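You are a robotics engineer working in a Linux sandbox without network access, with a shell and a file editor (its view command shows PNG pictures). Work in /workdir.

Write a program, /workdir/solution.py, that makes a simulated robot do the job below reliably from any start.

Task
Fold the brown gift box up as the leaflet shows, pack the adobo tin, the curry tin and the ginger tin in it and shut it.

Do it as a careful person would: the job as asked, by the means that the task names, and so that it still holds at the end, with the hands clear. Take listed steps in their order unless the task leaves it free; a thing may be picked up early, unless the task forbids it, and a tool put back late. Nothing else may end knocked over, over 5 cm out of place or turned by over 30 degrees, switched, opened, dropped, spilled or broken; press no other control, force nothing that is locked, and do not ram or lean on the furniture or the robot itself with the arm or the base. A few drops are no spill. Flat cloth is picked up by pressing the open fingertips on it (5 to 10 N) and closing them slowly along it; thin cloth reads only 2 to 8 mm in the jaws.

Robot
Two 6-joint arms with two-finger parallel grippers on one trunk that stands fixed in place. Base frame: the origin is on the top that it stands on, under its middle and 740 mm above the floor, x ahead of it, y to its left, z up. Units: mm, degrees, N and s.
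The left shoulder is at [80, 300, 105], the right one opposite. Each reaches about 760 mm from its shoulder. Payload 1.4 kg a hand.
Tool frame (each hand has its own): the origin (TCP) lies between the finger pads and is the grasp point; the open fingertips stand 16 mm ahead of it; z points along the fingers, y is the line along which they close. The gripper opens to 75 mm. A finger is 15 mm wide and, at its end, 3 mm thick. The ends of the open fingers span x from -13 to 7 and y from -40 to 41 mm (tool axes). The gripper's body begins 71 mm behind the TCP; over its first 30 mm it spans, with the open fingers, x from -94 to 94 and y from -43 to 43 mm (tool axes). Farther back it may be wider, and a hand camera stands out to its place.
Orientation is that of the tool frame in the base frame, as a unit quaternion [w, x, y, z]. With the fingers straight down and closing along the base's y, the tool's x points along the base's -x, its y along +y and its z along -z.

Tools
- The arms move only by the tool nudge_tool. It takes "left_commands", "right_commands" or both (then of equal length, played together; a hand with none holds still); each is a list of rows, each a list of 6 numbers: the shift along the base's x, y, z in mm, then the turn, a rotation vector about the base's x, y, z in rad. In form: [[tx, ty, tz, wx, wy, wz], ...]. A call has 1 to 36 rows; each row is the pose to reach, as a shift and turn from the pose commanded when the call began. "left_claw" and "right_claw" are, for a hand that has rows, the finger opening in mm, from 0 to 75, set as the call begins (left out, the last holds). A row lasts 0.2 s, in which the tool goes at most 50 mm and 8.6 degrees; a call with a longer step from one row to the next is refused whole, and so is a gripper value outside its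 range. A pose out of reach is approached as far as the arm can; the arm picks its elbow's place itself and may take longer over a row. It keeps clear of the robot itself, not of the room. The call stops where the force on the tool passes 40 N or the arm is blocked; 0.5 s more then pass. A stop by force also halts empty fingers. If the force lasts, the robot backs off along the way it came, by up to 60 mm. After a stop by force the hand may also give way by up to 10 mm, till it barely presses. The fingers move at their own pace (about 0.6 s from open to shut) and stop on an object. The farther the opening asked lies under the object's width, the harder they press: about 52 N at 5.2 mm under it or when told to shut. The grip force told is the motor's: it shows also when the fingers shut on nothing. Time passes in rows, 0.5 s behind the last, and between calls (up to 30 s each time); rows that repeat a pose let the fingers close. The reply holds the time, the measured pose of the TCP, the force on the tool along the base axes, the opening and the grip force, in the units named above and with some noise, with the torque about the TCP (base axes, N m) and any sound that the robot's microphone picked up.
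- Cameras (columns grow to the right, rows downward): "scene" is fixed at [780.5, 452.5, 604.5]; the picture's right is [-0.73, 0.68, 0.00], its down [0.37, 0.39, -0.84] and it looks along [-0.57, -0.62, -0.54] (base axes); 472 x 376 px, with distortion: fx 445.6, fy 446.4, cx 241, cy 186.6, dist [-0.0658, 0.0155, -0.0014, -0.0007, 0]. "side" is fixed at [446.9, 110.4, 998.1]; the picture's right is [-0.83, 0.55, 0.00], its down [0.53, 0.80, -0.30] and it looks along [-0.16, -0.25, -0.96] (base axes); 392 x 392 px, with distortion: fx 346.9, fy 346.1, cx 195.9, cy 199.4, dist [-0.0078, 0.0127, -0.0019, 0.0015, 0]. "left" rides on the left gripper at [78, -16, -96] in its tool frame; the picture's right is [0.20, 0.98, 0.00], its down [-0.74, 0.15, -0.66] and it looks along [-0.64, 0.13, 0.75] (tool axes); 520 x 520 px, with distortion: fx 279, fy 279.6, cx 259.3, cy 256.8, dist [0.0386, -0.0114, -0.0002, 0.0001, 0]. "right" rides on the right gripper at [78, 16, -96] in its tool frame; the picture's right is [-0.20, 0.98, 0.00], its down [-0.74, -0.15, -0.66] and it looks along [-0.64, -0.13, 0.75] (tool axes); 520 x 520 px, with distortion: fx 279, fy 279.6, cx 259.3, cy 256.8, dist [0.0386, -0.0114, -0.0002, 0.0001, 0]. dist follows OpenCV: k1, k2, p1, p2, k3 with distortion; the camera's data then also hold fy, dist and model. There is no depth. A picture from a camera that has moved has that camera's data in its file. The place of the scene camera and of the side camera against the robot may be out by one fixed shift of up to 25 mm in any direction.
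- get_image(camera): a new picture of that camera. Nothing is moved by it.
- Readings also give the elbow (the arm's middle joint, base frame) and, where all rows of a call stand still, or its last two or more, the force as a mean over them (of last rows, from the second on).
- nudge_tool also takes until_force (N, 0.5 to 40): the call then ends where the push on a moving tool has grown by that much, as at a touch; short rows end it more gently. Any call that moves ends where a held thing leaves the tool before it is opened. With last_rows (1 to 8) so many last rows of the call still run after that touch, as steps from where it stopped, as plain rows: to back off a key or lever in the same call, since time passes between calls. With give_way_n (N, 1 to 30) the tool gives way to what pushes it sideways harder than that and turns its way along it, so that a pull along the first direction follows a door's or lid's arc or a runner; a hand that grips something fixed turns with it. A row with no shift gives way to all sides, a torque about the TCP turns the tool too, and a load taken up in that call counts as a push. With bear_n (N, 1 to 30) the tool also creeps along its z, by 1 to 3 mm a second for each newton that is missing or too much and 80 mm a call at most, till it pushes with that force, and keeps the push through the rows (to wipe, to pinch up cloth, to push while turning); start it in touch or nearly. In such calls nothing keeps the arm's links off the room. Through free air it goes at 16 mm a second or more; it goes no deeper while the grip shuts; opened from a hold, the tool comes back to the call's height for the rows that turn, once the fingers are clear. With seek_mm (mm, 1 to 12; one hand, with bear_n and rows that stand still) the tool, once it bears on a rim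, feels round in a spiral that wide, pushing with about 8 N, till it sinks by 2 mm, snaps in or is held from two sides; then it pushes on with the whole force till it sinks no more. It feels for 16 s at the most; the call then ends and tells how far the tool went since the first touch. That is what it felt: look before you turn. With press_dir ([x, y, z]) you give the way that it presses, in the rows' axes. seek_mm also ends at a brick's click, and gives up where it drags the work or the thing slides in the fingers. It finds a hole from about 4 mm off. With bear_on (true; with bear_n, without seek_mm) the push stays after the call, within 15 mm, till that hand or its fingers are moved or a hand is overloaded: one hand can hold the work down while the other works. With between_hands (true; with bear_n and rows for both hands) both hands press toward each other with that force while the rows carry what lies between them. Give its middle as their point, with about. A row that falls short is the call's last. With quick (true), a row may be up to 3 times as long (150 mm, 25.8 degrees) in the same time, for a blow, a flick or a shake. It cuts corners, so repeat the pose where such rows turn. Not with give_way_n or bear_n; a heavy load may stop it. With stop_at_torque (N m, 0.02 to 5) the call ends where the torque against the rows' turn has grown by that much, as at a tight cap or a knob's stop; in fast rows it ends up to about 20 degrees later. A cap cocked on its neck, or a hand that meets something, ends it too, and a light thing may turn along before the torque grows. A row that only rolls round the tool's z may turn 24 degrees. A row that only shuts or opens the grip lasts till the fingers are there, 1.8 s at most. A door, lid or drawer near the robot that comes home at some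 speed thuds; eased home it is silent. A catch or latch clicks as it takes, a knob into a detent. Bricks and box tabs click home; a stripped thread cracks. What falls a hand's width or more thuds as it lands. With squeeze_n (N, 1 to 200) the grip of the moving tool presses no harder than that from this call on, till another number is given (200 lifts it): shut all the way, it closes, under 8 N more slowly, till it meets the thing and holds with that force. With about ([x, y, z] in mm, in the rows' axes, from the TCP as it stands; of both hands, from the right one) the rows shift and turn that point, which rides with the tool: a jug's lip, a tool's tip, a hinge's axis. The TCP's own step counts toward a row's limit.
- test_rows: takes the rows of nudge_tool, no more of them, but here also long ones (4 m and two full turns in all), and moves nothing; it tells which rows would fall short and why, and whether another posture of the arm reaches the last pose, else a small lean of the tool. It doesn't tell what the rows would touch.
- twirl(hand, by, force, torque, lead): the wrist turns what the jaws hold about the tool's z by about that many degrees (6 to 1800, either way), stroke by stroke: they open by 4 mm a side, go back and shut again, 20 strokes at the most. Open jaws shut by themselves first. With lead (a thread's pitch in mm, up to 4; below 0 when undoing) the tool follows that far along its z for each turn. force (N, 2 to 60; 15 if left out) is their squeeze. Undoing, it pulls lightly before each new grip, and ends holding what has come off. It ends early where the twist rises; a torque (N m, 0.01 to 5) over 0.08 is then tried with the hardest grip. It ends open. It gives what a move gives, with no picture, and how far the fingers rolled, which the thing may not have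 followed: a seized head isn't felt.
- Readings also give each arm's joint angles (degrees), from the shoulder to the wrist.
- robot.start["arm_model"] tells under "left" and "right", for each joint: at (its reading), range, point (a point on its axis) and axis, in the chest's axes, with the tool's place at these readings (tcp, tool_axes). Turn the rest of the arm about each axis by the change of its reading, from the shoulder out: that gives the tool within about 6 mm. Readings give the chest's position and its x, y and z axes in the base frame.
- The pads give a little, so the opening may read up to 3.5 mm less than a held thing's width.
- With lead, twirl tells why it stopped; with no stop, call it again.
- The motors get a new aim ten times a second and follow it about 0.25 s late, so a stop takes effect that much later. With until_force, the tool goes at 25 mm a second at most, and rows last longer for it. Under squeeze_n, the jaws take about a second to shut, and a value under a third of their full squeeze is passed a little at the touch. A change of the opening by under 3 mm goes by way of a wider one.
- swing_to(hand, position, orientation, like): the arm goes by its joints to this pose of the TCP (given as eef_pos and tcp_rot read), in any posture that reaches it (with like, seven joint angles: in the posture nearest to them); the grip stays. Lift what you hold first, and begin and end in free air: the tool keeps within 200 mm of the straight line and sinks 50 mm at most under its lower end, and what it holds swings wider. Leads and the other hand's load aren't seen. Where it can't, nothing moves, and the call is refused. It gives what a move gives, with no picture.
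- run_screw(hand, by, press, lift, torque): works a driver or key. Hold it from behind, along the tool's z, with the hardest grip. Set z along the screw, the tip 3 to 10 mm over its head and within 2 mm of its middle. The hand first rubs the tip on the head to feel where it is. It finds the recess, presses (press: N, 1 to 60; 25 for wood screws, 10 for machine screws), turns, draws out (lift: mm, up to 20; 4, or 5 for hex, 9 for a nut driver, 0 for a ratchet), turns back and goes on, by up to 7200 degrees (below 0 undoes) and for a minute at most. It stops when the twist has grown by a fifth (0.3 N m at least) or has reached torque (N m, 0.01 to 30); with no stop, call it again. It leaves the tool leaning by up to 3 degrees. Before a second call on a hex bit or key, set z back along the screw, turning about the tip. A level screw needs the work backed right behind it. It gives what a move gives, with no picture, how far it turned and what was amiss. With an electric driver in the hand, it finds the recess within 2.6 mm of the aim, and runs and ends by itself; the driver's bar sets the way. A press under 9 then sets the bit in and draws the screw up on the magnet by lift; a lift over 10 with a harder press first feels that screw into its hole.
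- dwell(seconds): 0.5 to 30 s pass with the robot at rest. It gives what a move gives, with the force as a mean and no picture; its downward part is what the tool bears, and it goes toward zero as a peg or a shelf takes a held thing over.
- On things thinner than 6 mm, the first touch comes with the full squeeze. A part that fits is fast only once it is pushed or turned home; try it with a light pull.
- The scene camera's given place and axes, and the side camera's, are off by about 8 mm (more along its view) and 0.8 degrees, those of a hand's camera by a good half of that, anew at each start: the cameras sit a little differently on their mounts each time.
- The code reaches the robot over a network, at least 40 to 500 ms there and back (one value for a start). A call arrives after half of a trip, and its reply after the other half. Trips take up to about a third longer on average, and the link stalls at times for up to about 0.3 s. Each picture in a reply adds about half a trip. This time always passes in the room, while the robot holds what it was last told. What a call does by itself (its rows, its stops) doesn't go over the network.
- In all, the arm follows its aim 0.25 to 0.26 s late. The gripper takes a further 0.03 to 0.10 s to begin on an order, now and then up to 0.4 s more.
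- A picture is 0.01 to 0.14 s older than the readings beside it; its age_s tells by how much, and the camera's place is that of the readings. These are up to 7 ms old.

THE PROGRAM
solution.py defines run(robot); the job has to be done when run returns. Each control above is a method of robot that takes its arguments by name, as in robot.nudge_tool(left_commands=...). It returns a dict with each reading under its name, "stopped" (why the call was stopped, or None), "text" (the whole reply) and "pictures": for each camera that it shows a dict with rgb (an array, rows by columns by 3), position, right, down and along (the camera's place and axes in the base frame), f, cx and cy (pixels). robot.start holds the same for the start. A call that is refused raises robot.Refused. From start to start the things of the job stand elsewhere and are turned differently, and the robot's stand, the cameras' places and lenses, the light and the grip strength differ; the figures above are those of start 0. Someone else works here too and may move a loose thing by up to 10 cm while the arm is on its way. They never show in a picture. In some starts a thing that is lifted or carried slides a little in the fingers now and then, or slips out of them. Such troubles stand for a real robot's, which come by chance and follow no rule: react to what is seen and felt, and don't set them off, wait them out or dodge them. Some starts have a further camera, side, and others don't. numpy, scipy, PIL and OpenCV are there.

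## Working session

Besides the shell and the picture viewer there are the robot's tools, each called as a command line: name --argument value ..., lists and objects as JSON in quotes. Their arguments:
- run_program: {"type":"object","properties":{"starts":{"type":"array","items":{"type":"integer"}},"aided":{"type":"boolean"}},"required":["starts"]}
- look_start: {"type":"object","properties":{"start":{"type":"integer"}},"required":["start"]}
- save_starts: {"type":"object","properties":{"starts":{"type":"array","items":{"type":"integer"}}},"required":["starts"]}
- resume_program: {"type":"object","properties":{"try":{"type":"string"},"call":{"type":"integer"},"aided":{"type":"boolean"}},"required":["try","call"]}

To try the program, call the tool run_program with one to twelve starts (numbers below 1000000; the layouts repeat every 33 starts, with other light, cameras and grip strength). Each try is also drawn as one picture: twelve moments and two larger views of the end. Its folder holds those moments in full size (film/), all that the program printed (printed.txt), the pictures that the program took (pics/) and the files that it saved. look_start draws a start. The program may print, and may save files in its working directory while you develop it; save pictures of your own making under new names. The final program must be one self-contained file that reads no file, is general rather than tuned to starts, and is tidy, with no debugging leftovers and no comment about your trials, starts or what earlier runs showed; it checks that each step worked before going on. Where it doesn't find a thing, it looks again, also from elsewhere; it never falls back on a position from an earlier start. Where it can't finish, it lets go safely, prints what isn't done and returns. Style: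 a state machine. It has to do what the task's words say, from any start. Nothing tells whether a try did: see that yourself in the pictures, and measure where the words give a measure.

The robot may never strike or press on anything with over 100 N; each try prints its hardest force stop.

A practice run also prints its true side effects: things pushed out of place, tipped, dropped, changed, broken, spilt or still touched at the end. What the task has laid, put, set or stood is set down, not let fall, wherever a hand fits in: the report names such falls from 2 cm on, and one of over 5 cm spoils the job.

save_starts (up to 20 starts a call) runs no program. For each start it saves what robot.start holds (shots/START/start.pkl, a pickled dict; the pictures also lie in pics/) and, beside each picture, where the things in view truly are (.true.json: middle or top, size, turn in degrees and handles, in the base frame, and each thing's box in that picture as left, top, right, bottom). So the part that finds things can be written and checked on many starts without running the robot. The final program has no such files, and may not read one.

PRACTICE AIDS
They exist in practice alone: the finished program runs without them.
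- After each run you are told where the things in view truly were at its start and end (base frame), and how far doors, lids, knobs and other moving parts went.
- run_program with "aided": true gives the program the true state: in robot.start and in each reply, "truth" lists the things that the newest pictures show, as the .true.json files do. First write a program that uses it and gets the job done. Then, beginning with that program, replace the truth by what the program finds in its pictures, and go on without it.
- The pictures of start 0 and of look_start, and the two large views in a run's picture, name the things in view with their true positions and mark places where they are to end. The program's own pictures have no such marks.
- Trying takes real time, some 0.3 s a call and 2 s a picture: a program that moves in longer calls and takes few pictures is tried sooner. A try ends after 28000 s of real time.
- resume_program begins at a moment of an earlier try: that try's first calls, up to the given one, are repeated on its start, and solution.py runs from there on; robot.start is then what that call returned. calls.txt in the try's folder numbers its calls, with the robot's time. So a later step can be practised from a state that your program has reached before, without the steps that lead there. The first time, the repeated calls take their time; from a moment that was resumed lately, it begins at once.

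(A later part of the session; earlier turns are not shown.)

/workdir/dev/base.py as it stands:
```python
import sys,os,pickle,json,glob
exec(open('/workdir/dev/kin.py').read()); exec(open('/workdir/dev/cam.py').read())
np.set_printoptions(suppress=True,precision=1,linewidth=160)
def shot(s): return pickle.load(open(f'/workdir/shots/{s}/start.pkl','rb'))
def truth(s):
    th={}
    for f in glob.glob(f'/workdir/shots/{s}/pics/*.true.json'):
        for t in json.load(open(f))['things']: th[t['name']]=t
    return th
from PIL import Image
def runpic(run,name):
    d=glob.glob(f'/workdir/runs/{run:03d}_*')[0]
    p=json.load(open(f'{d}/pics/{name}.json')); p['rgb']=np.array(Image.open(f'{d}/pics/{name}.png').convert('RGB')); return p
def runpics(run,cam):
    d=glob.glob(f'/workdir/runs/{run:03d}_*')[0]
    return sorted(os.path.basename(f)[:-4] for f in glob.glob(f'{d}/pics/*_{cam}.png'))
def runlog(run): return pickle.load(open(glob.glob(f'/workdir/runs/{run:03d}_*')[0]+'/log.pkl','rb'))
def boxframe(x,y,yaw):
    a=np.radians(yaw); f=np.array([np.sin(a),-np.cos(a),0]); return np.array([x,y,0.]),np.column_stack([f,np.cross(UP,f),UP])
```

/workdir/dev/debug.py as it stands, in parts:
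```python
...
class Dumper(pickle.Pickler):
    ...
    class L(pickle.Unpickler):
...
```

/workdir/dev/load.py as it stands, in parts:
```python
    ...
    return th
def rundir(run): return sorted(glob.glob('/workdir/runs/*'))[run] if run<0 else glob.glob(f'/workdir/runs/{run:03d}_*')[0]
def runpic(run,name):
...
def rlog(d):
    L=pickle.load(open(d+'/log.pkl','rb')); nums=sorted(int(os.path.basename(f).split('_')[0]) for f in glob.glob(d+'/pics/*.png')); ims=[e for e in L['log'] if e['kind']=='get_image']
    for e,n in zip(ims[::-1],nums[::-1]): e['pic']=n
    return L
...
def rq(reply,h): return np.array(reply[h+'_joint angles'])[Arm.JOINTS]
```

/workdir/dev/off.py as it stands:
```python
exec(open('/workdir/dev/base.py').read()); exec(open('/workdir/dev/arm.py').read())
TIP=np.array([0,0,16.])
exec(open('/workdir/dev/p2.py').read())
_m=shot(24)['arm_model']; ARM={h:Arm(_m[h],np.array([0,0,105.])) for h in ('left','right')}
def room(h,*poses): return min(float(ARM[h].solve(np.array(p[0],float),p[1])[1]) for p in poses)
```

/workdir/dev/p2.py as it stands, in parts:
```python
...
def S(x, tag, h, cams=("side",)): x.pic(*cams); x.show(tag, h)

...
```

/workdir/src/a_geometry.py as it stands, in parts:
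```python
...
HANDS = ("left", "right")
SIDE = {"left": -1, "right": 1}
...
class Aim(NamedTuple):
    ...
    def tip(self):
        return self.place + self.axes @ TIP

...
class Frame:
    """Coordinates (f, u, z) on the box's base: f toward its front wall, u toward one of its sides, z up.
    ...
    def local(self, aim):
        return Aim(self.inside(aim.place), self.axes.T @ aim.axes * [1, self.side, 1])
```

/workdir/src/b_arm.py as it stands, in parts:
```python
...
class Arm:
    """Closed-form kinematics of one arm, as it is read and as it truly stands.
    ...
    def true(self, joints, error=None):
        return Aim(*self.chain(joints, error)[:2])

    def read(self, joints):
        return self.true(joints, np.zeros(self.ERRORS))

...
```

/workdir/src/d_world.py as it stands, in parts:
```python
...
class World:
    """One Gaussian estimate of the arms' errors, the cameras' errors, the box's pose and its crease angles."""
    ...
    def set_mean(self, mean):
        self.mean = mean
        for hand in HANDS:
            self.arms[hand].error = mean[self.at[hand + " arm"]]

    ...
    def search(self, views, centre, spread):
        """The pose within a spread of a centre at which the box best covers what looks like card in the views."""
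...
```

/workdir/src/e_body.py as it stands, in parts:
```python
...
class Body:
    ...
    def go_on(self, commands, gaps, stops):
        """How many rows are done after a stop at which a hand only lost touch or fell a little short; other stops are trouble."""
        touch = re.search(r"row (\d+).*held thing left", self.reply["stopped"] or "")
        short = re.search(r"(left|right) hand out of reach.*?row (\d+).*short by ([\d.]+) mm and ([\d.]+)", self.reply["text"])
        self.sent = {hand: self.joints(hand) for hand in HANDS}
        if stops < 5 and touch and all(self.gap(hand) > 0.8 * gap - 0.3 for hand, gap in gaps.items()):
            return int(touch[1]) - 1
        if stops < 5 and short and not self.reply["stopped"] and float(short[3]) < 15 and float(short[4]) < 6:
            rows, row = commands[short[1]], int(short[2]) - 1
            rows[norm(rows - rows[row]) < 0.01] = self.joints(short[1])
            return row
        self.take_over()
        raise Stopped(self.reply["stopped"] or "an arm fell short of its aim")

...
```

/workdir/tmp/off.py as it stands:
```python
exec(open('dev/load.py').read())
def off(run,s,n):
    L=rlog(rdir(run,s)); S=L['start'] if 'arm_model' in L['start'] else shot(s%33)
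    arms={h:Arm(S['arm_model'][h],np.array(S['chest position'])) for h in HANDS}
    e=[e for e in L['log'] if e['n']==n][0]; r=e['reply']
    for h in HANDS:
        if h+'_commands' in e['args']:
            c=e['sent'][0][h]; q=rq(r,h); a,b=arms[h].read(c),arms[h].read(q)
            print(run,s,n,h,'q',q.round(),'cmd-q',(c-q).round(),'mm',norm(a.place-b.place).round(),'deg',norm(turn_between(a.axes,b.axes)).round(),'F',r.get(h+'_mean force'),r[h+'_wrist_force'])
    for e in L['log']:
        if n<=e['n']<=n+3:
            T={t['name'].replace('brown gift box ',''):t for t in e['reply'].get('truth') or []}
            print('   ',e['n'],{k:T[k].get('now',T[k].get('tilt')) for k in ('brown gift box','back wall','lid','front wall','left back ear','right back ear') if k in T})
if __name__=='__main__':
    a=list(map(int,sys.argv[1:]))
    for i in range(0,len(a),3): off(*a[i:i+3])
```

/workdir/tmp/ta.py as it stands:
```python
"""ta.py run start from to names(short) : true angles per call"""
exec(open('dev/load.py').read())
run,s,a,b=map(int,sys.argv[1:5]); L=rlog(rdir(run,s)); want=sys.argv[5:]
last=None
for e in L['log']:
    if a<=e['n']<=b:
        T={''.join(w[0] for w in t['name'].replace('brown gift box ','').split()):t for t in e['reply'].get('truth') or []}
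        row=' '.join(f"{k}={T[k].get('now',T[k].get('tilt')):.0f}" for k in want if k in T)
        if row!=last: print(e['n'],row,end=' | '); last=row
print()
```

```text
truly, at the start (base frame, mm): brown gift box middle [227.0, -177.0, 2.0], turned 102.0 degrees; adobo tin middle [202.0, 234.0, 17.0], turned -157.0 degrees; brown gift box inside top [223.0, -177.0, 3.0], turned 102.0 degrees; curry tin middle [248.0, 159.0, 17.0], turned -148.0 degrees; ginger tin middle [294.0, 84.0, 17.0], turned -139.0 degrees; brown gift box left front ear middle [346.0, -284.0, 2.0], turned to -0.0 degrees (shut 90.0, open 0.0); brown gift box left outer wall middle [254.0, -310.0, 2.0], turned to 0.0 degrees (shut 90.0, open 0.0); brown gift box left wall top middle [261.0, -345.0, 2.0], turned to 0.0 degrees (shut 90.0, open 0.0); brown gift box front wall middle [321.0, -157.0, 2.0], turned to 0.0 degrees (shut 90.0, open 0.0); brown gift box left inner wall middle [268.0, -380.0, 2.0], turned to 0.0 degrees (shut 90.0, open 0.0); white tin board middle [248.0, 159.0, 4.0], turned -148.0 degrees; brown gift box left back ear middle [159.0, -322.0, 2.0], turned to 0.0 degrees (shut 90.0, open 0.0); brown gift box right front ear middle [294.0, -32.0, 2.0], turned to -0.0 degrees (shut 90.0, open 0.0); brown gift box back wall middle [132.0, -196.0, 2.0], turned to -0.0 degrees (shut 90.0, open 0.0); brown gift box right outer wall middle [200.0, -43.0, 2.0], turned to 0.0 degrees (shut 90.0, open 0.0); brown gift box left lid wing middle [62.0, -329.0, 2.0], turned to 0.0 degrees (shut 90.0, open 0.0)
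truly, at the end (base frame, mm): brown gift box middle [212.0, -227.0, 5.0], turned -82.0 degrees; adobo tin middle [202.0, 234.0, 17.0], turned -157.0 degrees; brown gift box inside top [216.0, -226.0, 6.0], turned -82.0 degrees; curry tin middle [249.0, 159.0, 17.0], turned -148.0 degrees; ginger tin middle [295.0, 84.0, 17.0], turned -139.0 degrees; brown gift box left lid wing middle [177.0, -111.0, 91.0], turned to 2.1 degrees (shut 90.0, open 0.0); brown gift box right inner wall middle [241.0, -431.0, 2.0], turned to 3.2 degrees (shut 90.0, open 0.0); brown gift box right wall top middle [236.0, -397.0, 2.0], turned to 2.0 degrees (shut 90.0, open 0.0); brown gift box left front ear middle [129.0, -114.0, 37.0], turned to 39.6 degrees (shut 90.0, open 0.0); brown gift box right outer wall middle [231.0, -361.0, 5.0], turned to -7.0 degrees (shut 90.0, open 0.0); brown gift box right back ear middle [281.0, -346.0, 37.0], turned to -1.1 degrees (shut 90.0, open 0.0); brown gift box lid middle [195.0, -226.0, 95.0], turned to 35.3 degrees (shut 90.0, open 0.0); brown gift box left outer wall middle [194.0, -92.0, 2.0], turned to 1.7 degrees (shut 90.0, open 0.0); brown gift box left back ear middle [245.0, -91.0, 29.0], turned to -1.2 degrees (shut 90.0, open 0.0); brown gift box tuck flap middle [120.0, -235.0, 146.0], turned to -13.8 degrees (shut 90.0, open 0.0); brown gift box left wall top middle [189.0, -56.0, 2.0], turned to 0.9 degrees (shut 90.0, open 0.0)
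truly, parts that move: brown gift box left front ear turns from 90 (shut) to 0 (open) degrees: -0 at the start, -0 to 90 on the way, 39.6 at the end; brown gift box left outer wall turns from 90 (shut) to 0 (open) degrees: 0 at the start, -4 to 2.8 on the way, 1.7 at the end; brown gift box left wall top turns from 90 (shut) to 0 (open) degrees: 0 at the start, 0 to 1.3 on the way, 0.9 at the end; brown gift box front wall turns from 90 (shut) to 0 (open) degrees: 0 at the start, -4 to 95.6 on the way, 54.8 at the end; brown gift box left inner wall turns from 90 (shut) to 0 (open) degrees: 0 at the start, 0 to 1.2 on the way, 1 at the end; brown gift box left back ear turns from 90 (shut) to 0 (open) degrees: 0 at the start, -3.5 to 0.8 on the way, -1.2 at the end; brown gift box right front ear turns from 90 (shut) to 0 (open) degrees: -0 at the start, -0 to 2.5 on the way, 1.1 at the end; brown gift box back wall turns from 90 (shut) to 0 (open) degrees: -0 at the start, -0.8 to 114.1 on the way, 63.6 at the end
bend_front: an arm fell short of its aim
crease_back: stopped in row 7 (right hand): the force on the tool passed its limit at 44 N (the readings are from after the stop); the commanded pose is now the measured one
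crease_back: stopped in row 3 (right hand): the force on the tool passed its limit at 40 N (the readings are from after the stop); the commanded pose is now the measured one
crease_back: stopped in row 7 (right hand): the force on the tool passed its limit at 49 N (the readings are from after the stop); the commanded pose is now the measured one
['184:crease_back'] setbacks 4 cpu 84

start 16: the program ran to its end; ended at 413 s after 165 calls; force stops 0; side effects: gift box on the floor; picture: runs/091_start16/film.png
truly, at the start (base frame, mm): brown gift box middle [340.0, 205.0, 2.0], turned 67.0 degrees; adobo tin middle [162.0, 615.0, 17.0], turned -121.0 degrees; brown gift box inside top [336.0, 207.0, 3.0], turned 67.0 degrees; curry tin middle [244.0, 583.0, 17.0], turned -112.0 degrees; ginger tin middle [325.0, 550.0, 17.0], turned -103.0 degrees; brown gift box right outer wall middle [392.0, 331.0, 2.0], turned to 0.0 degrees (shut 90.0, open 0.0); brown gift box right wall top middle [406.0, 364.0, 2.0], turned to 0.0 degrees (shut 90.0, open 0.0); brown gift box right front ear middle [477.0, 288.0, 2.0], turned to -0.0 degrees (shut 90.0, open 0.0); brown gift box right inner wall middle [419.0, 397.0, 2.0], turned to 0.0 degrees (shut 90.0, open 0.0); brown gift box right back ear middle [301.0, 361.0, 2.0], turned to 0.0 degrees (shut 90.0, open 0.0); brown gift box front wall middle [429.0, 168.0, 2.0], turned to 0.0 degrees (shut 90.0, open 0.0); brown gift box back wall middle [251.0, 242.0, 2.0], turned to -0.0 degrees (shut 90.0, open 0.0); brown gift box right lid wing middle [207.0, 387.0, 2.0], turned to 0.0 degrees (shut 90.0, open 0.0); brown gift box lid middle [163.0, 279.0, 2.0], turned to -0.0 degrees (shut 90.0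, open 0.0); brown gift box left outer wall middle [288.0, 80.0, 2.0], turned to 0.0 degrees (shut 90.0, open 0.0); brown gift box left front ear middle [378.0, 50.0, 2.0], turned to -0.0 degrees (shut 90.0, open 0.0)
truly, at the end (base frame, mm): brown gift box middle [484.0, 551.0, -738.0], turned -32.0 degrees; adobo tin middle [162.0, 615.0, 17.0], turned -121.0 degrees; brown gift box inside top [486.0, 555.0, -737.0], turned -32.0 degrees; curry tin middle [244.0, 583.0, 17.0], turned -112.0 degrees; ginger tin middle [325.0, 550.0, 17.0], turned -103.0 degrees; white tin board middle [244.0, 583.0, 4.0], turned -112.0 degrees
truly, parts that move: brown gift box right outer wall turns from 90 (shut) to 0 (open) degrees: 0 at the start, -2.1 to 11.7 on the way, 0 at the end; brown gift box right wall top turns from 90 (shut) to 0 (open) degrees: 0 at the start, 0 to 0.9 on the way, 0.7 at the end; brown gift box right front ear turns from 90 (shut) to 0 (open) degrees: -0 at the start, -0 to 91.3 on the way, 46.1 at the end; brown gift box right inner wall turns from 90 (shut) to 0 (open) degrees: 0 at the start, 0 to 0.6 on the way, 0.2 at the end; brown gift box right back ear turns from 90 (shut) to 0 (open) degrees: 0 at the start, -14.8 to 1 on the way, -1.1 at the end; brown gift box front wall turns from 90 (shut) to 0 (open) degrees: 0 at the start, -3.8 to 93.4 on the way, 62.3 at the end; brown gift box back wall turns from 90 (shut) to 0 (open) degrees: -0 at the start, -1 to 136.8 on the way, 122.7 at the end; brown gift box right lid wing turns from 90 (shut) to 0 (open) degrees: 0 at the start, -5.3 to 6.6 on the way, -1.3 at the end
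crease_back: an arm fell short of its aim
recover: an arm fell short of its aim
crease_back: the place [647. 516.  59.] is out of reach
crease_back: the place [595. 247. 148.] is out of reach
['156:crease_back'] setbacks 4 cpu 76

start 22: the program ran to its end; ended at 656 s after 251 calls; force stops 1, the hardest at 40 N; side effects: gift box front is still touched; picture: runs/091_start22/film.png
truly, at the start (base frame, mm): brown gift box middle [230.0, -318.0, 2.0], turned 101.0 degrees; adobo tin middle [296.0, 48.0, 17.0], turned 41.0 degrees; brown gift box inside top [226.0, -319.0, 3.0], turned 101.0 degrees; curry tin middle [228.0, 104.0, 17.0], turned 50.0 degrees; ginger tin middle [161.0, 161.0, 17.0], turned 59.0 degrees; brown gift box front wall middle [325.0, -300.0, 2.0], turned to 0.0 degrees (shut 90.0, open 0.0); brown gift box left front ear middle [348.0, -426.0, 2.0], turned to -0.0 degrees (shut 90.0, open 0.0); brown gift box right front ear middle [299.0, -174.0, 2.0], turned to -0.0 degrees (shut 90.0, open 0.0); brown gift box left outer wall middle [256.0, -452.0, 2.0], turned to 0.0 degrees (shut 90.0, open 0.0); brown gift box right outer wall middle [204.0, -184.0, 2.0], turned to 0.0 degrees (shut 90.0, open 0.0); brown gift box left wall top middle [263.0, -487.0, 2.0], turned to 0.0 degrees (shut 90.0, open 0.0); brown gift box right wall top middle [198.0, -149.0, 2.0], turned to 0.0 degrees (shut 90.0, open 0.0); white tin board middle [228.0, 104.0, 4.0], turned 50.0 degrees; brown gift box left inner wall middle [269.0, -521.0, 2.0], turned to 0.0 degrees (shut 90.0, open 0.0); brown gift box back wall middle [135.0, -336.0, 2.0], turned to -0.0 degrees (shut 90.0, open 0.0); brown gift box right inner wall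 middle [191.0, -115.0, 2.0], turned to 0.0 degrees (shut 90.0, open 0.0)
truly, at the end (base frame, mm): brown gift box middle [210.0, -248.0, 2.0], turned -77.0 degrees; adobo tin middle [321.0, 100.0, 17.0], turned 55.0 degrees; brown gift box inside top [214.0, -247.0, 3.0], turned -77.0 degrees; ginger tin middle [163.0, 177.0, 17.0], turned 73.0 degrees; brown gift box right front ear middle [159.0, -392.0, 28.0], turned to 0.9 degrees (shut 90.0, open 0.0); brown gift box front wall middle [130.0, -266.0, 29.0], turned to 56.4 degrees (shut 90.0, open 0.0); brown gift box right outer wall middle [240.0, -381.0, 2.0], turned to 0.4 degrees (shut 90.0, open 0.0); brown gift box right wall top middle [248.0, -416.0, 2.0], turned to 1.0 degrees (shut 90.0, open 0.0); brown gift box right inner wall middle [256.0, -450.0, 4.0], turned to 0.8 degrees (shut 90.0, open 0.0); brown gift box right back ear middle [307.0, -358.0, 32.0], turned to -0.9 degrees (shut 90.0, open 0.0); brown gift box right lid wing middle [320.0, -343.0, 128.0], turned to 0.8 degrees (shut 90.0, open 0.0); brown gift box back wall middle [279.0, -233.0, 34.0], turned to 78.3 degrees (shut 90.0, open 0.0); brown gift box lid middle [294.0, -229.0, 127.0], turned to 3.7 degrees (shut 90.0, open 0.0); brown gift box left front ear middle [132.0, -161.0, 44.0], turned to 85.2 degrees (shut 90.0, open 0.0); brown gift box left inner wall middle [185.0, -134.0, 75.0], turned to 68.4 degrees (shut 90.0, open 0.0); white tin board middle [242.0, 139.0, 4.0], turned 64.0 degrees
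truly, parts that move: brown gift box front wall turns from 90 (shut) to 0 (open) degrees: 0 at the start, -4.5 to 92.9 on the way, 56.4 at the end; brown gift box left front ear turns from 90 (shut) to 0 (open) degrees: -0 at the start, -0 to 150.6 on the way, 85.2 at the end; brown gift box right front ear turns from 90 (shut) to 0 (open) degrees: -0 at the start, -0 to 5.2 on the way, 0.9 at the end; brown gift box left outer wall turns from 90 (shut) to 0 (open) degrees: 0 at the start, -1.1 to 90.4 on the way, 51.6 at the end; brown gift box right outer wall turns from 90 (shut) to 0 (open) degrees: 0 at the start, -9.4 to 2.1 on the way, 0.4 at the end; brown gift box left wall top turns from 90 (shut) to 0 (open) degrees: 0 at the start, -0.2 to 63.8 on the way, 29.9 at the end; brown gift box right wall top turns from 90 (shut) to 0 (open) degrees: 0 at the start, -1.1 to 4.2 on the way, 1 at the end; brown gift box left inner wall turns from 90 (shut) to 0 (open) degrees: 0 at the start, -0.2 to 123.8 on the way, 68.4 at the end
roll_side: stopped in row 5 (left hand): the force on the tool passed its limit at 40 N (the readings are from after the stop); the commanded pose is now the measured one
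roll_side: an arm fell short of its aim
recover: an arm fell short of its aim
roll_side: an arm fell short of its aim
['249:roll_side'] setbacks 4 cpu 84

start 27: the program ran to its end; ended at 185 s after 89 calls; force stops 0; side effects: gb board was pushed out of place; picture: runs/091_start27/film.png
truly, at the start (base frame, mm): brown gift box middle [265.0, -307.0, 2.0], turned 125.0 degrees; adobo tin middle [375.0, 114.0, 17.0], turned 110.0 degrees; brown gift box inside top [262.0, -309.0, 3.0], turned 125.0 degrees; curry tin middle [297.0, 72.0, 17.0], turned 119.0 degrees; ginger tin middle [220.0, 30.0, 17.0], turned 128.0 degrees; brown gift box left front ear middle [417.0, -359.0, 2.0], turned to -0.0 degrees (shut 90.0, open 0.0); brown gift box front wall middle [344.0, -252.0, 2.0], turned to 0.0 degrees (shut 90.0, open 0.0); brown gift box left outer wall middle [342.0, -419.0, 2.0], turned to 0.0 degrees (shut 90.0, open 0.0); brown gift box left wall top middle [363.0, -448.0, 2.0], turned to 0.0 degrees (shut 90.0, open 0.0); brown gift box left inner wall middle [383.0, -477.0, 2.0], turned to 0.0 degrees (shut 90.0, open 0.0); brown gift box right front ear middle [270.0, -147.0, 2.0], turned to -0.0 degrees (shut 90.0, open 0.0); brown gift box left back ear middle [260.0, -467.0, 2.0], turned to 0.0 degrees (shut 90.0, open 0.0); brown gift box back wall middle [186.0, -362.0, 2.0], turned to -0.0 degrees (shut 90.0, open 0.0); brown gift box right outer wall middle [187.0, -195.0, 2.0], turned to 0.0 degrees (shut 90.0, open 0.0); white tin board middle [297.0, 72.0, 4.0], turned 119.0 degrees; brown gift box right wall top middle [167.0, -166.0, 2.0], turned to 0.0 degrees (shut 90.0, open 0.0)
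truly, at the end (base frame, mm): brown gift box middle [378.0, -148.0, 2.0], turned 154.0 degrees; adobo tin middle [380.0, 164.0, 17.0], turned 84.0 degrees; brown gift box inside top [376.0, -151.0, 3.0], turned 154.0 degrees; curry tin middle [292.0, 159.0, 17.0], turned 93.0 degrees; ginger tin middle [205.0, 154.0, 17.0], turned 103.0 degrees; brown gift box back wall middle [335.0, -234.0, 2.0], turned to 0.0 degrees (shut 90.0, open 0.0); brown gift box right back ear middle [220.0, -176.0, 2.0], turned to 0.0 degrees (shut 90.0, open 0.0); brown gift box right outer wall middle [256.0, -87.0, 2.0], turned to 0.1 degrees (shut 90.0, open 0.0); brown gift box front wall middle [421.0, -61.0, 2.0], turned to 0.6 degrees (shut 90.0, open 0.0); brown gift box lid middle [293.0, -319.0, 2.0], turned to -0.0 degrees (shut 90.0, open 0.0); brown gift box left back ear middle [451.0, -290.0, 2.0], turned to 0.0 degrees (shut 90.0, open 0.0); brown gift box left outer wall middle [500.0, -208.0, 2.0], turned to 0.1 degrees (shut 90.0, open 0.0); brown gift box right wall top middle [224.0, -71.0, 2.0], turned to -0.1 degrees (shut 90.0, open 0.0); brown gift box right lid wing middle [188.0, -268.0, 2.0], turned to 0.2 degrees (shut 90.0, open 0.0); brown gift box right front ear middle [305.0, -5.0, 2.0], turned to 0.7 degrees (shut 90.0, open 0.0); brown gift box left wall top middle [532.0, -224.0, 2.0], turned to 0.0 degrees (shut 90.0, open 0.0)
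truly, parts that move: brown gift box left front ear turns from 90 (shut) to 0 (open) degrees: -0 at the start, -0 to -0 on the way, 0 at the end; brown gift box front wall turns from 90 (shut) to 0 (open) degrees: 0 at the start, 0 to 0.7 on the way, 0.6 at the end; brown gift box left outer wall turns from 90 (shut) to 0 (open) degrees: 0 at the start, 0 to 0.7 on the way, 0.1 at the end; brown gift box left wall top turns from 90 (shut) to 0 (open) degrees: 0 at the start, -0.1 to 0 on the way, 0 at the end; brown gift box left inner wall turns from 90 (shut) to 0 (open) degrees: 0 at the start, 0 to 0 on the way, -0 at the end; brown gift box right front ear turns from 90 (shut) to 0 (open) degrees: -0 at the start, -0 to 1.1 on the way, 0.7 at the end; brown gift box left back ear turns from 90 (shut) to 0 (open) degrees: 0 at the start, 0 to 0 on the way, 0 at the end; brown gift box back wall turns from 90 (shut) to 0 (open) degrees: -0 at the start, -0 to 0.1 on the way, 0 at the end
lift_ear: the place [ 577. -142.   69.] is out of reach
lift_ear: the place [ 577. -142.   69.] is out of reach
lift_ear: the place [ 577. -142.   69.] is out of reach
lift_ear: the place [ 577. -142.   69.] is out of reach
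['88:lift_ear'] setbacks 4 cpu 47

start 31: the program ran to its end; ended at 887 s after 290 calls; force stops 0; side effects: gift box front is still touched; picture: runs/091_start31/film.png
truly, at the start (base frame, mm): brown gift box middle [242.0, 239.0, 2.0], turned 79.0 degrees; adobo tin middle [69.0, 613.0, 17.0], turned -92.0 degrees; brown gift box inside top [238.0, 239.0, 3.0], turned 79.0 degrees; curry tin middle [156.0, 624.0, 17.0], turned -83.0 degrees; ginger tin middle [244.0, 635.0, 17.0], turned -74.0 degrees; brown gift box right front ear middle [360.0, 347.0, 2.0], turned to -0.0 degrees (shut 90.0, open 0.0); brown gift box front wall middle [337.0, 220.0, 2.0], turned to 0.0 degrees (shut 90.0, open 0.0); brown gift box right outer wall middle [268.0, 372.0, 2.0], turned to 0.0 degrees (shut 90.0, open 0.0); brown gift box right wall top middle [275.0, 407.0, 2.0], turned to 0.0 degrees (shut 90.0, open 0.0); brown gift box right inner wall middle [281.0, 442.0, 2.0], turned to 0.0 degrees (shut 90.0, open 0.0); brown gift box left front ear middle [311.0, 94.0, 2.0], turned to -0.0 degrees (shut 90.0, open 0.0); brown gift box right back ear middle [173.0, 383.0, 2.0], turned to 0.0 degrees (shut 90.0, open 0.0); brown gift box back wall middle [147.0, 257.0, 2.0], turned to -0.0 degrees (shut 90.0, open 0.0); brown gift box left outer wall middle [217.0, 105.0, 2.0], turned to 0.0 degrees (shut 90.0, open 0.0); brown gift box left wall top middle [210.0, 70.0, 2.0], turned to 0.0 degrees (shut 90.0, open 0.0); brown gift box left back ear middle [124.0, 130.0, 2.0], turned to 0.0 degrees (shut 90.0, open 0.0)
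truly, at the end (base frame, mm): brown gift box middle [308.0, 265.0, 2.0], turned -84.0 degrees; adobo tin middle [69.0, 613.0, 17.0], turned -92.0 degrees; brown gift box inside top [312.0, 265.0, 3.0], turned -84.0 degrees; curry tin middle [156.0, 624.0, 17.0], turned -83.0 degrees; ginger tin middle [244.0, 635.0, 17.0], turned -74.0 degrees; brown gift box left front ear middle [230.0, 386.0, 33.0], turned to 1.0 degrees (shut 90.0, open 0.0); brown gift box front wall middle [243.0, 258.0, 34.0], turned to 88.2 degrees (shut 90.0, open 0.0); brown gift box left outer wall middle [294.0, 400.0, 2.0], turned to 0.7 degrees (shut 90.0, open 0.0); brown gift box left wall top middle [290.0, 436.0, 2.0], turned to 1.2 degrees (shut 90.0, open 0.0); brown gift box right lid wing middle [381.0, 156.0, 125.0], turned to -6.4 degrees (shut 90.0, open 0.0); brown gift box back wall middle [380.0, 273.0, 33.0], turned to 74.7 degrees (shut 90.0, open 0.0); brown gift box left back ear middle [371.0, 401.0, 30.0], turned to -10.1 degrees (shut 90.0, open 0.0); brown gift box left lid wing middle [354.0, 387.0, 124.0], turned to 0.4 degrees (shut 90.0, open 0.0); brown gift box left inner wall middle [286.0, 471.0, 4.0], turned to 0.3 degrees (shut 90.0, open 0.0); brown gift box tuck flap middle [334.0, 268.0, 208.0], turned to 1.5 degrees (shut 90.0, open 0.0); brown gift box lid middle [367.0, 271.0, 123.0], turned to 35.7 degrees (shut 90.0, open 0.0)
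truly, parts that move: brown gift box right front ear turns from 90 (shut) to 0 (open) degrees: -0 at the start, -1.2 to 159.2 on the way, 95 at the end; brown gift box front wall turns from 90 (shut) to 0 (open) degrees: 0 at the start, -4 to 93.2 on the way, 88.2 at the end; brown gift box right outer wall turns from 90 (shut) to 0 (open) degrees: 0 at the start, -1.8 to 2.9 on the way, -0 at the end; brown gift box right wall top turns from 90 (shut) to 0 (open) degrees: 0 at the start, 0 to 0.7 on the way, 0.2 at the end; brown gift box right inner wall turns from 90 (shut) to 0 (open) degrees: 0 at the start, 0 to 0.4 on the way, 0.1 at the end; brown gift box left front ear turns from 90 (shut) to 0 (open) degrees: -0 at the start, -0 to 1.2 on the way, 1 at the end; brown gift box right back ear turns from 90 (shut) to 0 (open) degrees: 0 at the start, -27.8 to 133.1 on the way, 78.4 at the end; brown gift box back wall turns from 90 (shut) to 0 (open) degrees: -0 at the start, -1.4 to 119.2 on the way, 74.7 at the end
crease_back: an arm fell short of its aim
fold_ears: the crease 'right back ear' stands at only 75 degrees
fold_ears: the crease 'right back ear' stands at only 78 degrees
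fold_ears: the crease 'right back ear' stands at only 80 degrees
['255:fold_ears'] setbacks 4 cpu 99
```

```bash
cd /workdir; cat > tmp/nt.py <<'E'
"""nt.py run [starts] : compact notes"""
import sys,glob,re
run=int(sys.argv[1]); full=len(sys.argv)>2
for d in sorted(glob.glob(f'/workdir/runs/{run:03d}_*'),key=lambda d:int(d.split('start')[1])):
    s=d.split('start')[1]
    if full and s not in sys.argv[2:]: continue
    try: lines=open(d+'/notes.txt').read().split('\n')
    except OSError: print('##',s,'no notes'); continue
    out=[]
    for l in lines:
        l=l.replace('; the commanded pose is now the measured one','').replace("the arm would meet","meet").replace(' move play send go_on','').replace('stopped in row','row')
        if l.startswith('=='): out.append(l.split()[1]+':'+''.join(w[:2] for w in l.split()[2].split('_')))
        elif full or l.startswith(('TROUBLE','Trace')) or 'Error' in l: out.append('['+l.strip()[:170].replace('TROUBLE ','T ')+']')
    print('##',s,' '.join(out))
E
python3 tmp/nt.py 91
```

```text
## 1 0:su 32:drtoed 56:liea 72:befr 87:turo 103:raba 117:crba [T row 21 (left hand): the arm was blocked @ crease_back perform] [T the crease 'back' stands at only 68 degrees @ crease_back confirm] 140:re 146:crba [T row 27 (left hand): the arm was blocked @ crease_back perform] 180:foea [T the crease 'left back ear' stands at only 80 degrees @ fold_ears confirm] 224:re 237:foea 273:rosi [T row 6 (left hand): the force on the tool passed its limit at 40 N (the readings are from after the stop); the commanded pose is now the mea @ roll_side raise_side] 282:re 298:foea 331:rosi [T the left hand has not got the doubled side wall @ roll_side sink_tabs check_grip]
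## 2 0:su 33:drtoed 45:liea 61:befr 80:turo 96:raba 110:crba 135:foea 175:rosi [T the left hand has not got the doubled side wall @ roll_side sink_tabs check_grip] 206:re 222:rosi [T the left hand has not got the doubled side wall @ roll_side sink_tabs check_grip] 266:re 278:rosi [T the left hand has not got the doubled side wall @ roll_side sink_tabs check_grip] 320:re 334:rosi [T the left hand has not got the doubled side wall @ roll_side sink_tabs check_grip]
## 4 0:su 32:drtoed 44:liea 61:befr 76:turo 93:raba 107:crba [T row 21 (left hand): the arm was blocked @ crease_back perform] 134:foea [T an arm fell short of its aim @ fold_ears present_side hold_front take do approach travel follow play send go_on] 141:re [T the place [ 199. -234.  162.] is out of reach @ recover let_go release move line reach] 150:foea [T an arm fell short of its aim @ fold_ears present_side hold_front take do approach travel follow play send go_on] 153:re 162:foea [T an arm fell short of its aim @ fold_ears present_side hold_front take do approach travel follow play send go_on] 164:re 173:foea [T an arm fell short of its aim @ fold_ears present_side hold_front take do approach travel follow play send go_on]
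## 7 0:su 32:drtoed 44:liea 60:befr [T an arm fell short of its aim @ bend_front release] 75:turo 91:raba 105:crba [T the crease 'back' stands at only 72 degrees @ crease_back confirm] 130:re 136:crba [T an arm fell short of its aim @ crease_back perform] [T an arm fell short of its aim @ crease_back] 150:re 168:crba [T an arm fell short of its aim @ crease_back perform] [T row 7 (right hand): the force on the tool passed its limit at 48 N (the readings are from after the stop); the commanded pose is now the me @ crease_back perform] 186:re 203:crba [T an arm fell short of its aim @ crease_back take do approach travel follow play send go_on]
## 12 0:su 33:drtoed 45:liea 62:befr 77:turo 94:raba 108:crba [T an arm fell short of its aim @ crease_back perform] [T row 6 (left hand): the arm was blocked @ crease_back perform] 115:re [T an arm fell short of its aim @ recover let_go release] [T there is no free way for the right arm @ recover locate inspect visit way] [T there is no free way for the right arm @ recover locate inspect visit way] [T there is no free way for the right arm @ recover locate inspect visit way] [T there is no free way for the right arm @ recover locate inspect visit way] [T there is no free way for the right arm @ recover locate inspect visit way] [T there is no free way for the right arm @ recover locate inspect visit way] [T there is no free way for the right arm @ recover locate inspect visit way] [T there is no free way for the right arm @ recover locate inspect visit way] 128:crba [T there is no free way for the right arm @ crease_back take do approach travel way] 134:re [T an arm fell short of its aim @ recover let_go release] [T there is no free way for the right arm @ recover locate inspect visit way] [T there is no free way for the right arm @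 recover locate inspect visit way] [T there is no free way for the right arm @ recover locate inspect visit way] [T there is no free way for the right arm @ recover locate inspect visit way] 150:crba [T the right hand has not got the lid @ crease_back take check_grip] 170:re 186:crba [T the right hand has not got the lid @ crease_back take check_grip]
## 13 0:su 32:drtoed 56:liea 72:befr [T an arm fell short of its aim @ bend_front release] [T an arm fell short of its aim @ bend_front locate inspect visit follow play send go_on] 87:re [T an arm fell short of its aim @ recover let_go release] 96:turo 113:raba 127:crba [T an arm fell short of its aim @ crease_back perform] [T row 7 (right hand): the force on the tool passed its limit at 44 N (the readings are from after the stop); the commanded pose is now the me @ crease_back perform] 134:re 150:crba [T row 3 (right hand): the force on the tool passed its limit at 43 N (the readings are from after the stop); the commanded pose is now the me @ crease_back perform] [T row 3 (right hand): the force on the tool passed its limit at 40 N (the readings are from after the stop); the commanded pose is now the me @ crease_back] 167:re [T an arm fell short of its aim @ recover let_go release] 184:crba [T an arm fell short of its aim @ crease_back perform] [T row 7 (right hand): the force on the tool passed its limit at 49 N (the readings are from after the stop); the commanded pose is now the me @ crease_back perform]
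## 16 0:su 33:drtoed 45:liea 61:befr 76:turo 92:raba 106:crba [T an arm fell short of its aim @ crease_back perform] [T an arm fell short of its aim @ crease_back] 113:re [T an arm fell short of its aim @ recover let_go release] [T an arm fell short of its aim @ recover locate inspect visit follow play send go_on] 125:re 135:crba [T the place [647. 516.  59.] is out of reach @ crease_back do approach travel reach] 143:re 156:crba [T the place [595. 247. 148.] is out of reach @ crease_back take do perform move line reach]
## 22 0:su 33:drtoed 45:liea 61:befr 76:turo 92:raba 108:crba [T row 22 (left hand): the arm was blocked @ crease_back perform] 131:foea 165:rosi [T row 5 (left hand): the force on the tool passed its limit at 40 N (the readings are from after the stop); the commanded pose is now the mea @ roll_side raise_side] 174:re [T the place [ 162. -409.  109.] is out of reach @ recover let_go release move line reach] 186:rosi [T an arm fell short of its aim @ roll_side sink_tabs perform] 223:re [T an arm fell short of its aim @ recover locate inspect visit follow play send go_on] 236:re 249:rosi [T an arm fell short of its aim @ roll_side present_side hold_front take do approach travel follow play send go_on]
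## 27 0:su 32:drtoed 68:liea [T the place [ 577. -142.   69.] is out of reach @ lift_ear take do approach travel reach] 68:re 74:drtoed 74:liea [T the place [ 577. -142.   69.] is out of reach @ lift_ear take do approach travel reach] 75:re 81:drtoed 81:liea [T the place [ 577. -142.   69.] is out of reach @ lift_ear take do approach travel reach] 82:re 88:drtoed 88:liea [T the place [ 577. -142.   69.] is out of reach @ lift_ear take do approach travel reach]
## 31 0:su 32:drtoed 44:liea 60:befr 75:turo 91:raba 105:crba [T an arm fell short of its aim @ crease_back perform] [T an arm fell short of its aim @ crease_back] 112:re [T an arm fell short of its aim @ recover let_go release] 130:crba [T row 27 (right hand): the arm was blocked @ crease_back perform] 164:foea [T the crease 'right back ear' stands at only 75 degrees @ fold_ears confirm] 200:re 209:foea [T the crease 'right back ear' stands at only 78 degrees @ fold_ears confirm] 245:re 255:foea [T the crease 'right back ear' stands at only 80 degrees @ fold_ears confirm]
```

```bash
cd /workdir; export OMP_NUM_THREADS=1
cat > tmp/cb.py <<'E'
exec(open('dev/load.py').read())
import re
run=int(sys.argv[1])
for d in sorted(glob.glob(f'runs/{run:03d}_*'),key=lambda d:int(d.split('start')[1])):
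    N=open(d+'/notes.txt').read(); m=re.search(r'== (\d+) crease_back',N)
    if not m: continue
    n=int(m[1]); L=rlog(d); S=L['start']; arms={h:Arm(S['arm_model'][h],np.array(S['chest position'])) for h in HANDS}; w=World(arms)
    print('##',d[5:],re.findall(r'station (\[.*\]) room (\S+)',N[:m.start()])[-1], 'L',re.findall(r' L (\S+)',N[:m.start()])[-1])
    T={}
    for e in L['log']:
        for t in e['reply'].get('truth') or []: T[''.join(x[0] for x in t['name'].replace('brown gift box ','').split())]=(e['n'],t.get('now',t.get('tilt')))
        if not n+2<e['n']<n+14 or e['kind']=='get_image': continue
        w.set_mean(e['mean']); r=e['reply']; t=str(e['n'])
        for h in HANDS:
            if h+'_commands' in e['args']:
                F=Frame(w.pose,SIDE[h]); p=F.local(arms[h].true(rq(r,h))); t+=f" {h[0]}{p.tip.round().astype(int)}"
                if len(e['args'][h+'_commands'])>12: t+=f" q{rq(r,h).round().astype(int)}"
        t+=' '+' '.join(f"{k}={T[k][1]:.0f}" for k in ('bgb','bw','l','lbe','rbe') if k in T and T[k][0]==e['n'])
        s=re.search(r'short by ([\d.]+)',r['text']); t+=' '+(r['stopped'] or '')[15:50]+(f" short {s[1]} "+re.search(r'row \d+: ([^;]*)',r['text'])[1][-12:] if s else '')
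        if e['kind']=='dwell' or s or r['stopped'] or ' q' in t: print('  ',t)
E
python3 tmp/cb.py 91
```

```text
## 1 0:su 32:drtoed 56:liea 72:befr 87:turo 103:raba 117:crba [T row 21 (left hand): the arm was blocked @ crease_back perform] [T the crease 'back' stands at only 68 degrees @ crease_back confirm] 140:re 146:crba [T row 27 (left hand): the arm was blocked @ crease_back perform] 180:foea [T the crease 'left back ear' stands at only 80 degrees @ fold_ears confirm] 224:re 237:foea 273:rosi [T row 6 (left hand): the force on the tool passed its limit at 40 N (the readings are from after the stop); the commanded pose is now the mea @ roll_side raise_side] 282:re 298:foea 331:rosi [T the left hand has not got the doubled side wall @ roll_side sink_tabs check_grip]
## 2 0:su 33:drtoed 45:liea 61:befr 80:turo 96:raba 110:crba 135:foea 175:rosi [T the left hand has not got the doubled side wall @ roll_side sink_tabs check_grip] 206:re 222:rosi [T the left hand has not got the doubled side wall @ roll_side sink_tabs check_grip] 266:re 278:rosi [T the left hand has not got the doubled side wall @ roll_side sink_tabs check_grip] 320:re 334:rosi [T the left hand has not got the doubled side wall @ roll_side sink_tabs check_grip]
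## 4 0:su 32:drtoed 44:liea 61:befr 76:turo 93:raba 107:crba [T row 21 (left hand): the arm was blocked @ crease_back perform] 134:foea [T an arm fell short of its aim @ fold_ears present_side hold_front take do approach travel follow play send go_on] 141:re [T the place [ 199. -234.  162.] is out of reach @ recover let_go release move line reach] 150:foea [T an arm fell short of its aim @ fold_ears present_side hold_front take do approach travel follow play send go_on] 153:re 162:foea [T an arm fell short of its aim @ fold_ears present_side hold_front take do approach travel follow play send go_on] 164:re 173:foea [T an arm fell short of its aim @ fold_ears present_side hold_front take do approach travel follow play send go_on]
## 7 0:su 32:drtoed 44:liea 60:befr [T an arm fell short of its aim @ bend_front release] 75:turo 91:raba 105:crba [T the crease 'back' stands at only 72 degrees @ crease_back confirm] 130:re 136:crba [T an arm fell short of its aim @ crease_back perform] [T an arm fell short of its aim @ crease_back] 150:re 168:crba [T an arm fell short of its aim @ crease_back perform] [T row 7 (right hand): the force on the tool passed its limit at 48 N (the readings are from after the stop); the commanded pose is now the me @ crease_back perform] 186:re 203:crba [T an arm fell short of its aim @ crease_back take do approach travel follow play send go_on]
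## 12 0:su 33:drtoed 45:liea 62:befr 77:turo 94:raba 108:crba [T an arm fell short of its aim @ crease_back perform] [T row 6 (left hand): the arm was blocked @ crease_back perform] 115:re [T an arm fell short of its aim @ recover let_go release] [T there is no free way for the right arm @ recover locate inspect visit way] [T there is no free way for the right arm @ recover locate inspect visit way] [T there is no free way for the right arm @ recover locate inspect visit way] [T there is no free way for the right arm @ recover locate inspect visit way] [T there is no free way for the right arm @ recover locate inspect visit way] [T there is no free way for the right arm @ recover locate inspect visit way] [T there is no free way for the right arm @ recover locate inspect visit way] [T there is no free way for the right arm @ recover locate inspect visit way] 128:crba [T there is no free way for the right arm @ crease_back take do approach travel way] 134:re [T an arm fell short of its aim @ recover let_go release] [T there is no free way for the right arm @ recover locate inspect visit way] [T there is no free way for the right arm @ recover locate inspect visit way] [T there is no free way for the right arm @ recover locate inspect visit way] [T there is no free way for the right arm @ recover locate inspect visit way] 150:crba [T the right hand has not got the lid @ crease_back take check_grip] 170:re 186:crba [T the right hand has not got the lid @ crease_back take check_grip]
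## 13 0:su 32:drtoed 56:liea 72:befr [T an arm fell short of its aim @ bend_front release] [T an arm fell short of its aim @ bend_front locate inspect visit follow play send go_on] 87:re [T an arm fell short of its aim @ recover let_go release] 96:turo 113:raba 127:crba [T an arm fell short of its aim @ crease_back perform] [T row 7 (right hand): the force on the tool passed its limit at 44 N (the readings are from after the stop); the commanded pose is now the me @ crease_back perform] 134:re 150:crba [T row 3 (right hand): the force on the tool passed its limit at 43 N (the readings are from after the stop); the commanded pose is now the me @ crease_back perform] [T row 3 (right hand): the force on the tool passed its limit at 40 N (the readings are from after the stop); the commanded pose is now the me @ crease_back] 167:re [T an arm fell short of its aim @ recover let_go release] 184:crba [T an arm fell short of its aim @ crease_back perform] [T row 7 (right hand): the force on the tool passed its limit at 49 N (the readings are from after the stop); the commanded pose is now the me @ crease_back perform]
## 16 0:su 33:drtoed 45:liea 61:befr 76:turo 92:raba 106:crba [T an arm fell short of its aim @ crease_back perform] [T an arm fell short of its aim @ crease_back] 113:re [T an arm fell short of its aim @ recover let_go release] [T an arm fell short of its aim @ recover locate inspect visit follow play send go_on] 125:re 135:crba [T the place [647. 516.  59.] is out of reach @ crease_back do approach travel reach] 143:re 156:crba [T the place [595. 247. 148.] is out of reach @ crease_back take do perform move line reach]
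## 22 0:su 33:drtoed 45:liea 61:befr 76:turo 92:raba 108:crba [T row 22 (left hand): the arm was blocked @ crease_back perform] 131:foea 165:rosi [T row 5 (left hand): the force on the tool passed its limit at 40 N (the readings are from after the stop); the commanded pose is now the mea @ roll_side raise_side] 174:re [T the place [ 162. -409.  109.] is out of reach @ recover let_go release move line reach] 186:rosi [T an arm fell short of its aim @ roll_side sink_tabs perform] 223:re [T an arm fell short of its aim @ recover locate inspect visit follow play send go_on] 236:re 249:rosi [T an arm fell short of its aim @ roll_side present_side hold_front take do approach travel follow play send go_on]
## 27 0:su 32:drtoed 68:liea [T the place [ 577. -142.   69.] is out of reach @ lift_ear take do approach travel reach] 68:re 74:drtoed 74:liea [T the place [ 577. -142.   69.] is out of reach @ lift_ear take do approach travel reach] 75:re 81:drtoed 81:liea [T the place [ 577. -142.   69.] is out of reach @ lift_ear take do approach travel reach] 82:re 88:drtoed 88:liea [T the place [ 577. -142.   69.] is out of reach @ lift_ear take do approach travel reach]
## 31 0:su 32:drtoed 44:liea 60:befr 75:turo 91:raba 105:crba [T an arm fell short of its aim @ crease_back perform] [T an arm fell short of its aim @ crease_back] 112:re [T an arm fell short of its aim @ recover let_go release] 130:crba [T row 27 (right hand): the arm was blocked @ crease_back perform] 164:foea [T the crease 'right back ear' stands at only 75 degrees @ fold_ears confirm] 200:re 209:foea [T the crease 'right back ear' stands at only 78 degrees @ fold_ears confirm] 245:re 255:foea [T the crease 'right back ear' stands at only 80 degrees @ fold_ears confirm]
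## 091_start1 ('[ 280. -225.  -89.]', '20') L 277,-242,274
   122 l[44 98 72] q[ 81  29 145 -81 108 -72] bgb=4 l=40 lbe=-5 rbe=-1 21 (left hand): the arm was blocked
   125 bgb=3 l=44 lbe=-4 rbe=-1 
   126 bgb=3 l=44 lbe=-4 rbe=-1 
   127 bgb=3 l=44 lbe=-4 rbe=-1 
   128 l[-65 100 131] q[ 49  12 114 -13  58 -24] bgb=1 l=22 lbe=-1 rbe=-1 
## 091_start2 ('[ 350. -200.  -73.]', '25') L 354,-214,289
   115 l[43 98 65] q[ 79  38 137 -81 123 -78] bgb=2 l=58 lbe=-1 rbe=-1 
   116 bgb=3 l=58 lbe=-4 rbe=-1 
   117 bgb=3 l=57 lbe=-5 rbe=-1 
   118 bgb=3 l=57 lbe=-5 rbe=-1 
   119 l[-46  95 133] q[ 49   8 120 -13  76 -20] bgb=1 bw=80 l=26 lbe=-1 rbe=-1 
## 091_start4 ('[ 330. -206.  -79.]', '25') L 330,-221,283
   112 l[59 94 47] q[ 80  38 140 -82 114 -80] bgb=0 l=28 lbe=-18 rbe=-18 21 (left hand): the arm was blocked
   115 bgb=0 l=24 lbe=-32 rbe=-32 
   116 bgb=0 l=21 lbe=-43 rbe=-43 
   117 bgb=0 l=16 lbe=-62 rbe=-62 
   118 l[-47  96 131] q[ 48  10 118 -13  67 -23] bgb=0 bw=94 l=10 lbe=-34 rbe=-34 
## 091_start7 ('[ 297. -215.  -85.]', '21') L 289,-217,275
   110 l[51 96 60] q[ 80  32 148 -87 109 -81] bgb=3 l=55 lbe=-4 rbe=-1 
   111 bgb=4 l=55 lbe=-6 rbe=-1 
   112 bgb=4 l=55 lbe=-6 rbe=-1 
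   113 bgb=4 l=55 lbe=-6 rbe=-1 
   114 l[-44  95 130] q[ 50   6 122 -15  66 -28] bgb=2 l=28 lbe=-1 rbe=-1 
## 091_start12 ('[355. 205. 253.]', '25') L 352,211,252
   113 r[62 93 42] q[ 82  40 137 -84 122 -80] bgb=0 l=29 lbe=-11 rbe=-11  short 8.0 robot's body
   114 l[-38 202  -3] r[64 93 40] bgb=0 l=28 lbe=-18 rbe=-18  short 34.0 robot's body
   115 l[-40 203   3] bgb=0 l=26 lbe=-22 rbe=-22 6 (left hand): the arm was blocked;
   121 r[ 77 118  53] bgb=10 l=20 lbe=-16 rbe=-16  short 5.0 robot's body
## 091_start13 ('[ 275. -245.  -90.]', '17') L 264,-248,270
   132 l[60 91 72] q[ 84  32 144 -88 106 -78] bgb=3 l=52 lbe=-3 rbe=-1  short 6.0 robot's body
   133 l[61 91 72] r[-35 199  -2] bgb=3 l=53 lbe=-4 rbe=-1  short 32.0 robot's body
   134 r[-39 200   6] bgb=3 l=54 lbe=-4 rbe=-1 7 (right hand): the force on the to
## 091_start16 ('[358. 194. 252.]', '25') L 350,205,251
   111 r[44 96 78] q[ 82  34 139 -89 126 -72] bgb=2 l=49 lbe=-1 rbe=-2  short 25.0 robot's body
   113 r[48 93 74] bgb=1 l=51 lbe=-1 rbe=-2  short 36.0 robot's body
   119 r[64 90 77] bgb=1 lbe=-1 rbe=-2  short 13.0 robot's body
## 091_start22 ('[ 360. -281.  -71.]', '11') L 364,-295,293
   113 l[67 97 77] q[ 83  44 111 -60 128 -77] bgb=15 l=15 lbe=-5 rbe=-4 22 (left hand): the arm was blocked
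   116 bgb=15 l=16 lbe=-5 rbe=-4 
   117 bgb=15 l=16 lbe=-6 rbe=-5 
   118 bgb=14 l=16 lbe=-6 rbe=-5 
   119 l[-46  96 130] q[ 56  22 102 -10  82 -19] bgb=1 l=6 lbe=-1 rbe=-1 
## 091_start31 ('[347. 184. 252.]', '23') L 340,196,251
   110 r[47 93 76] q[ 83  33 141 -87 125 -75] bgb=1 l=46 lbe=-1 rbe=-1  short 30.0 robot's body
   112 r[47 93 76] bgb=1 l=47 lbe=-1 rbe=-1  short 23.0 robot's body
   116 r[59 87 75] bgb=2 lbe=-1 rbe=-1  short 5.0 robot's body
```

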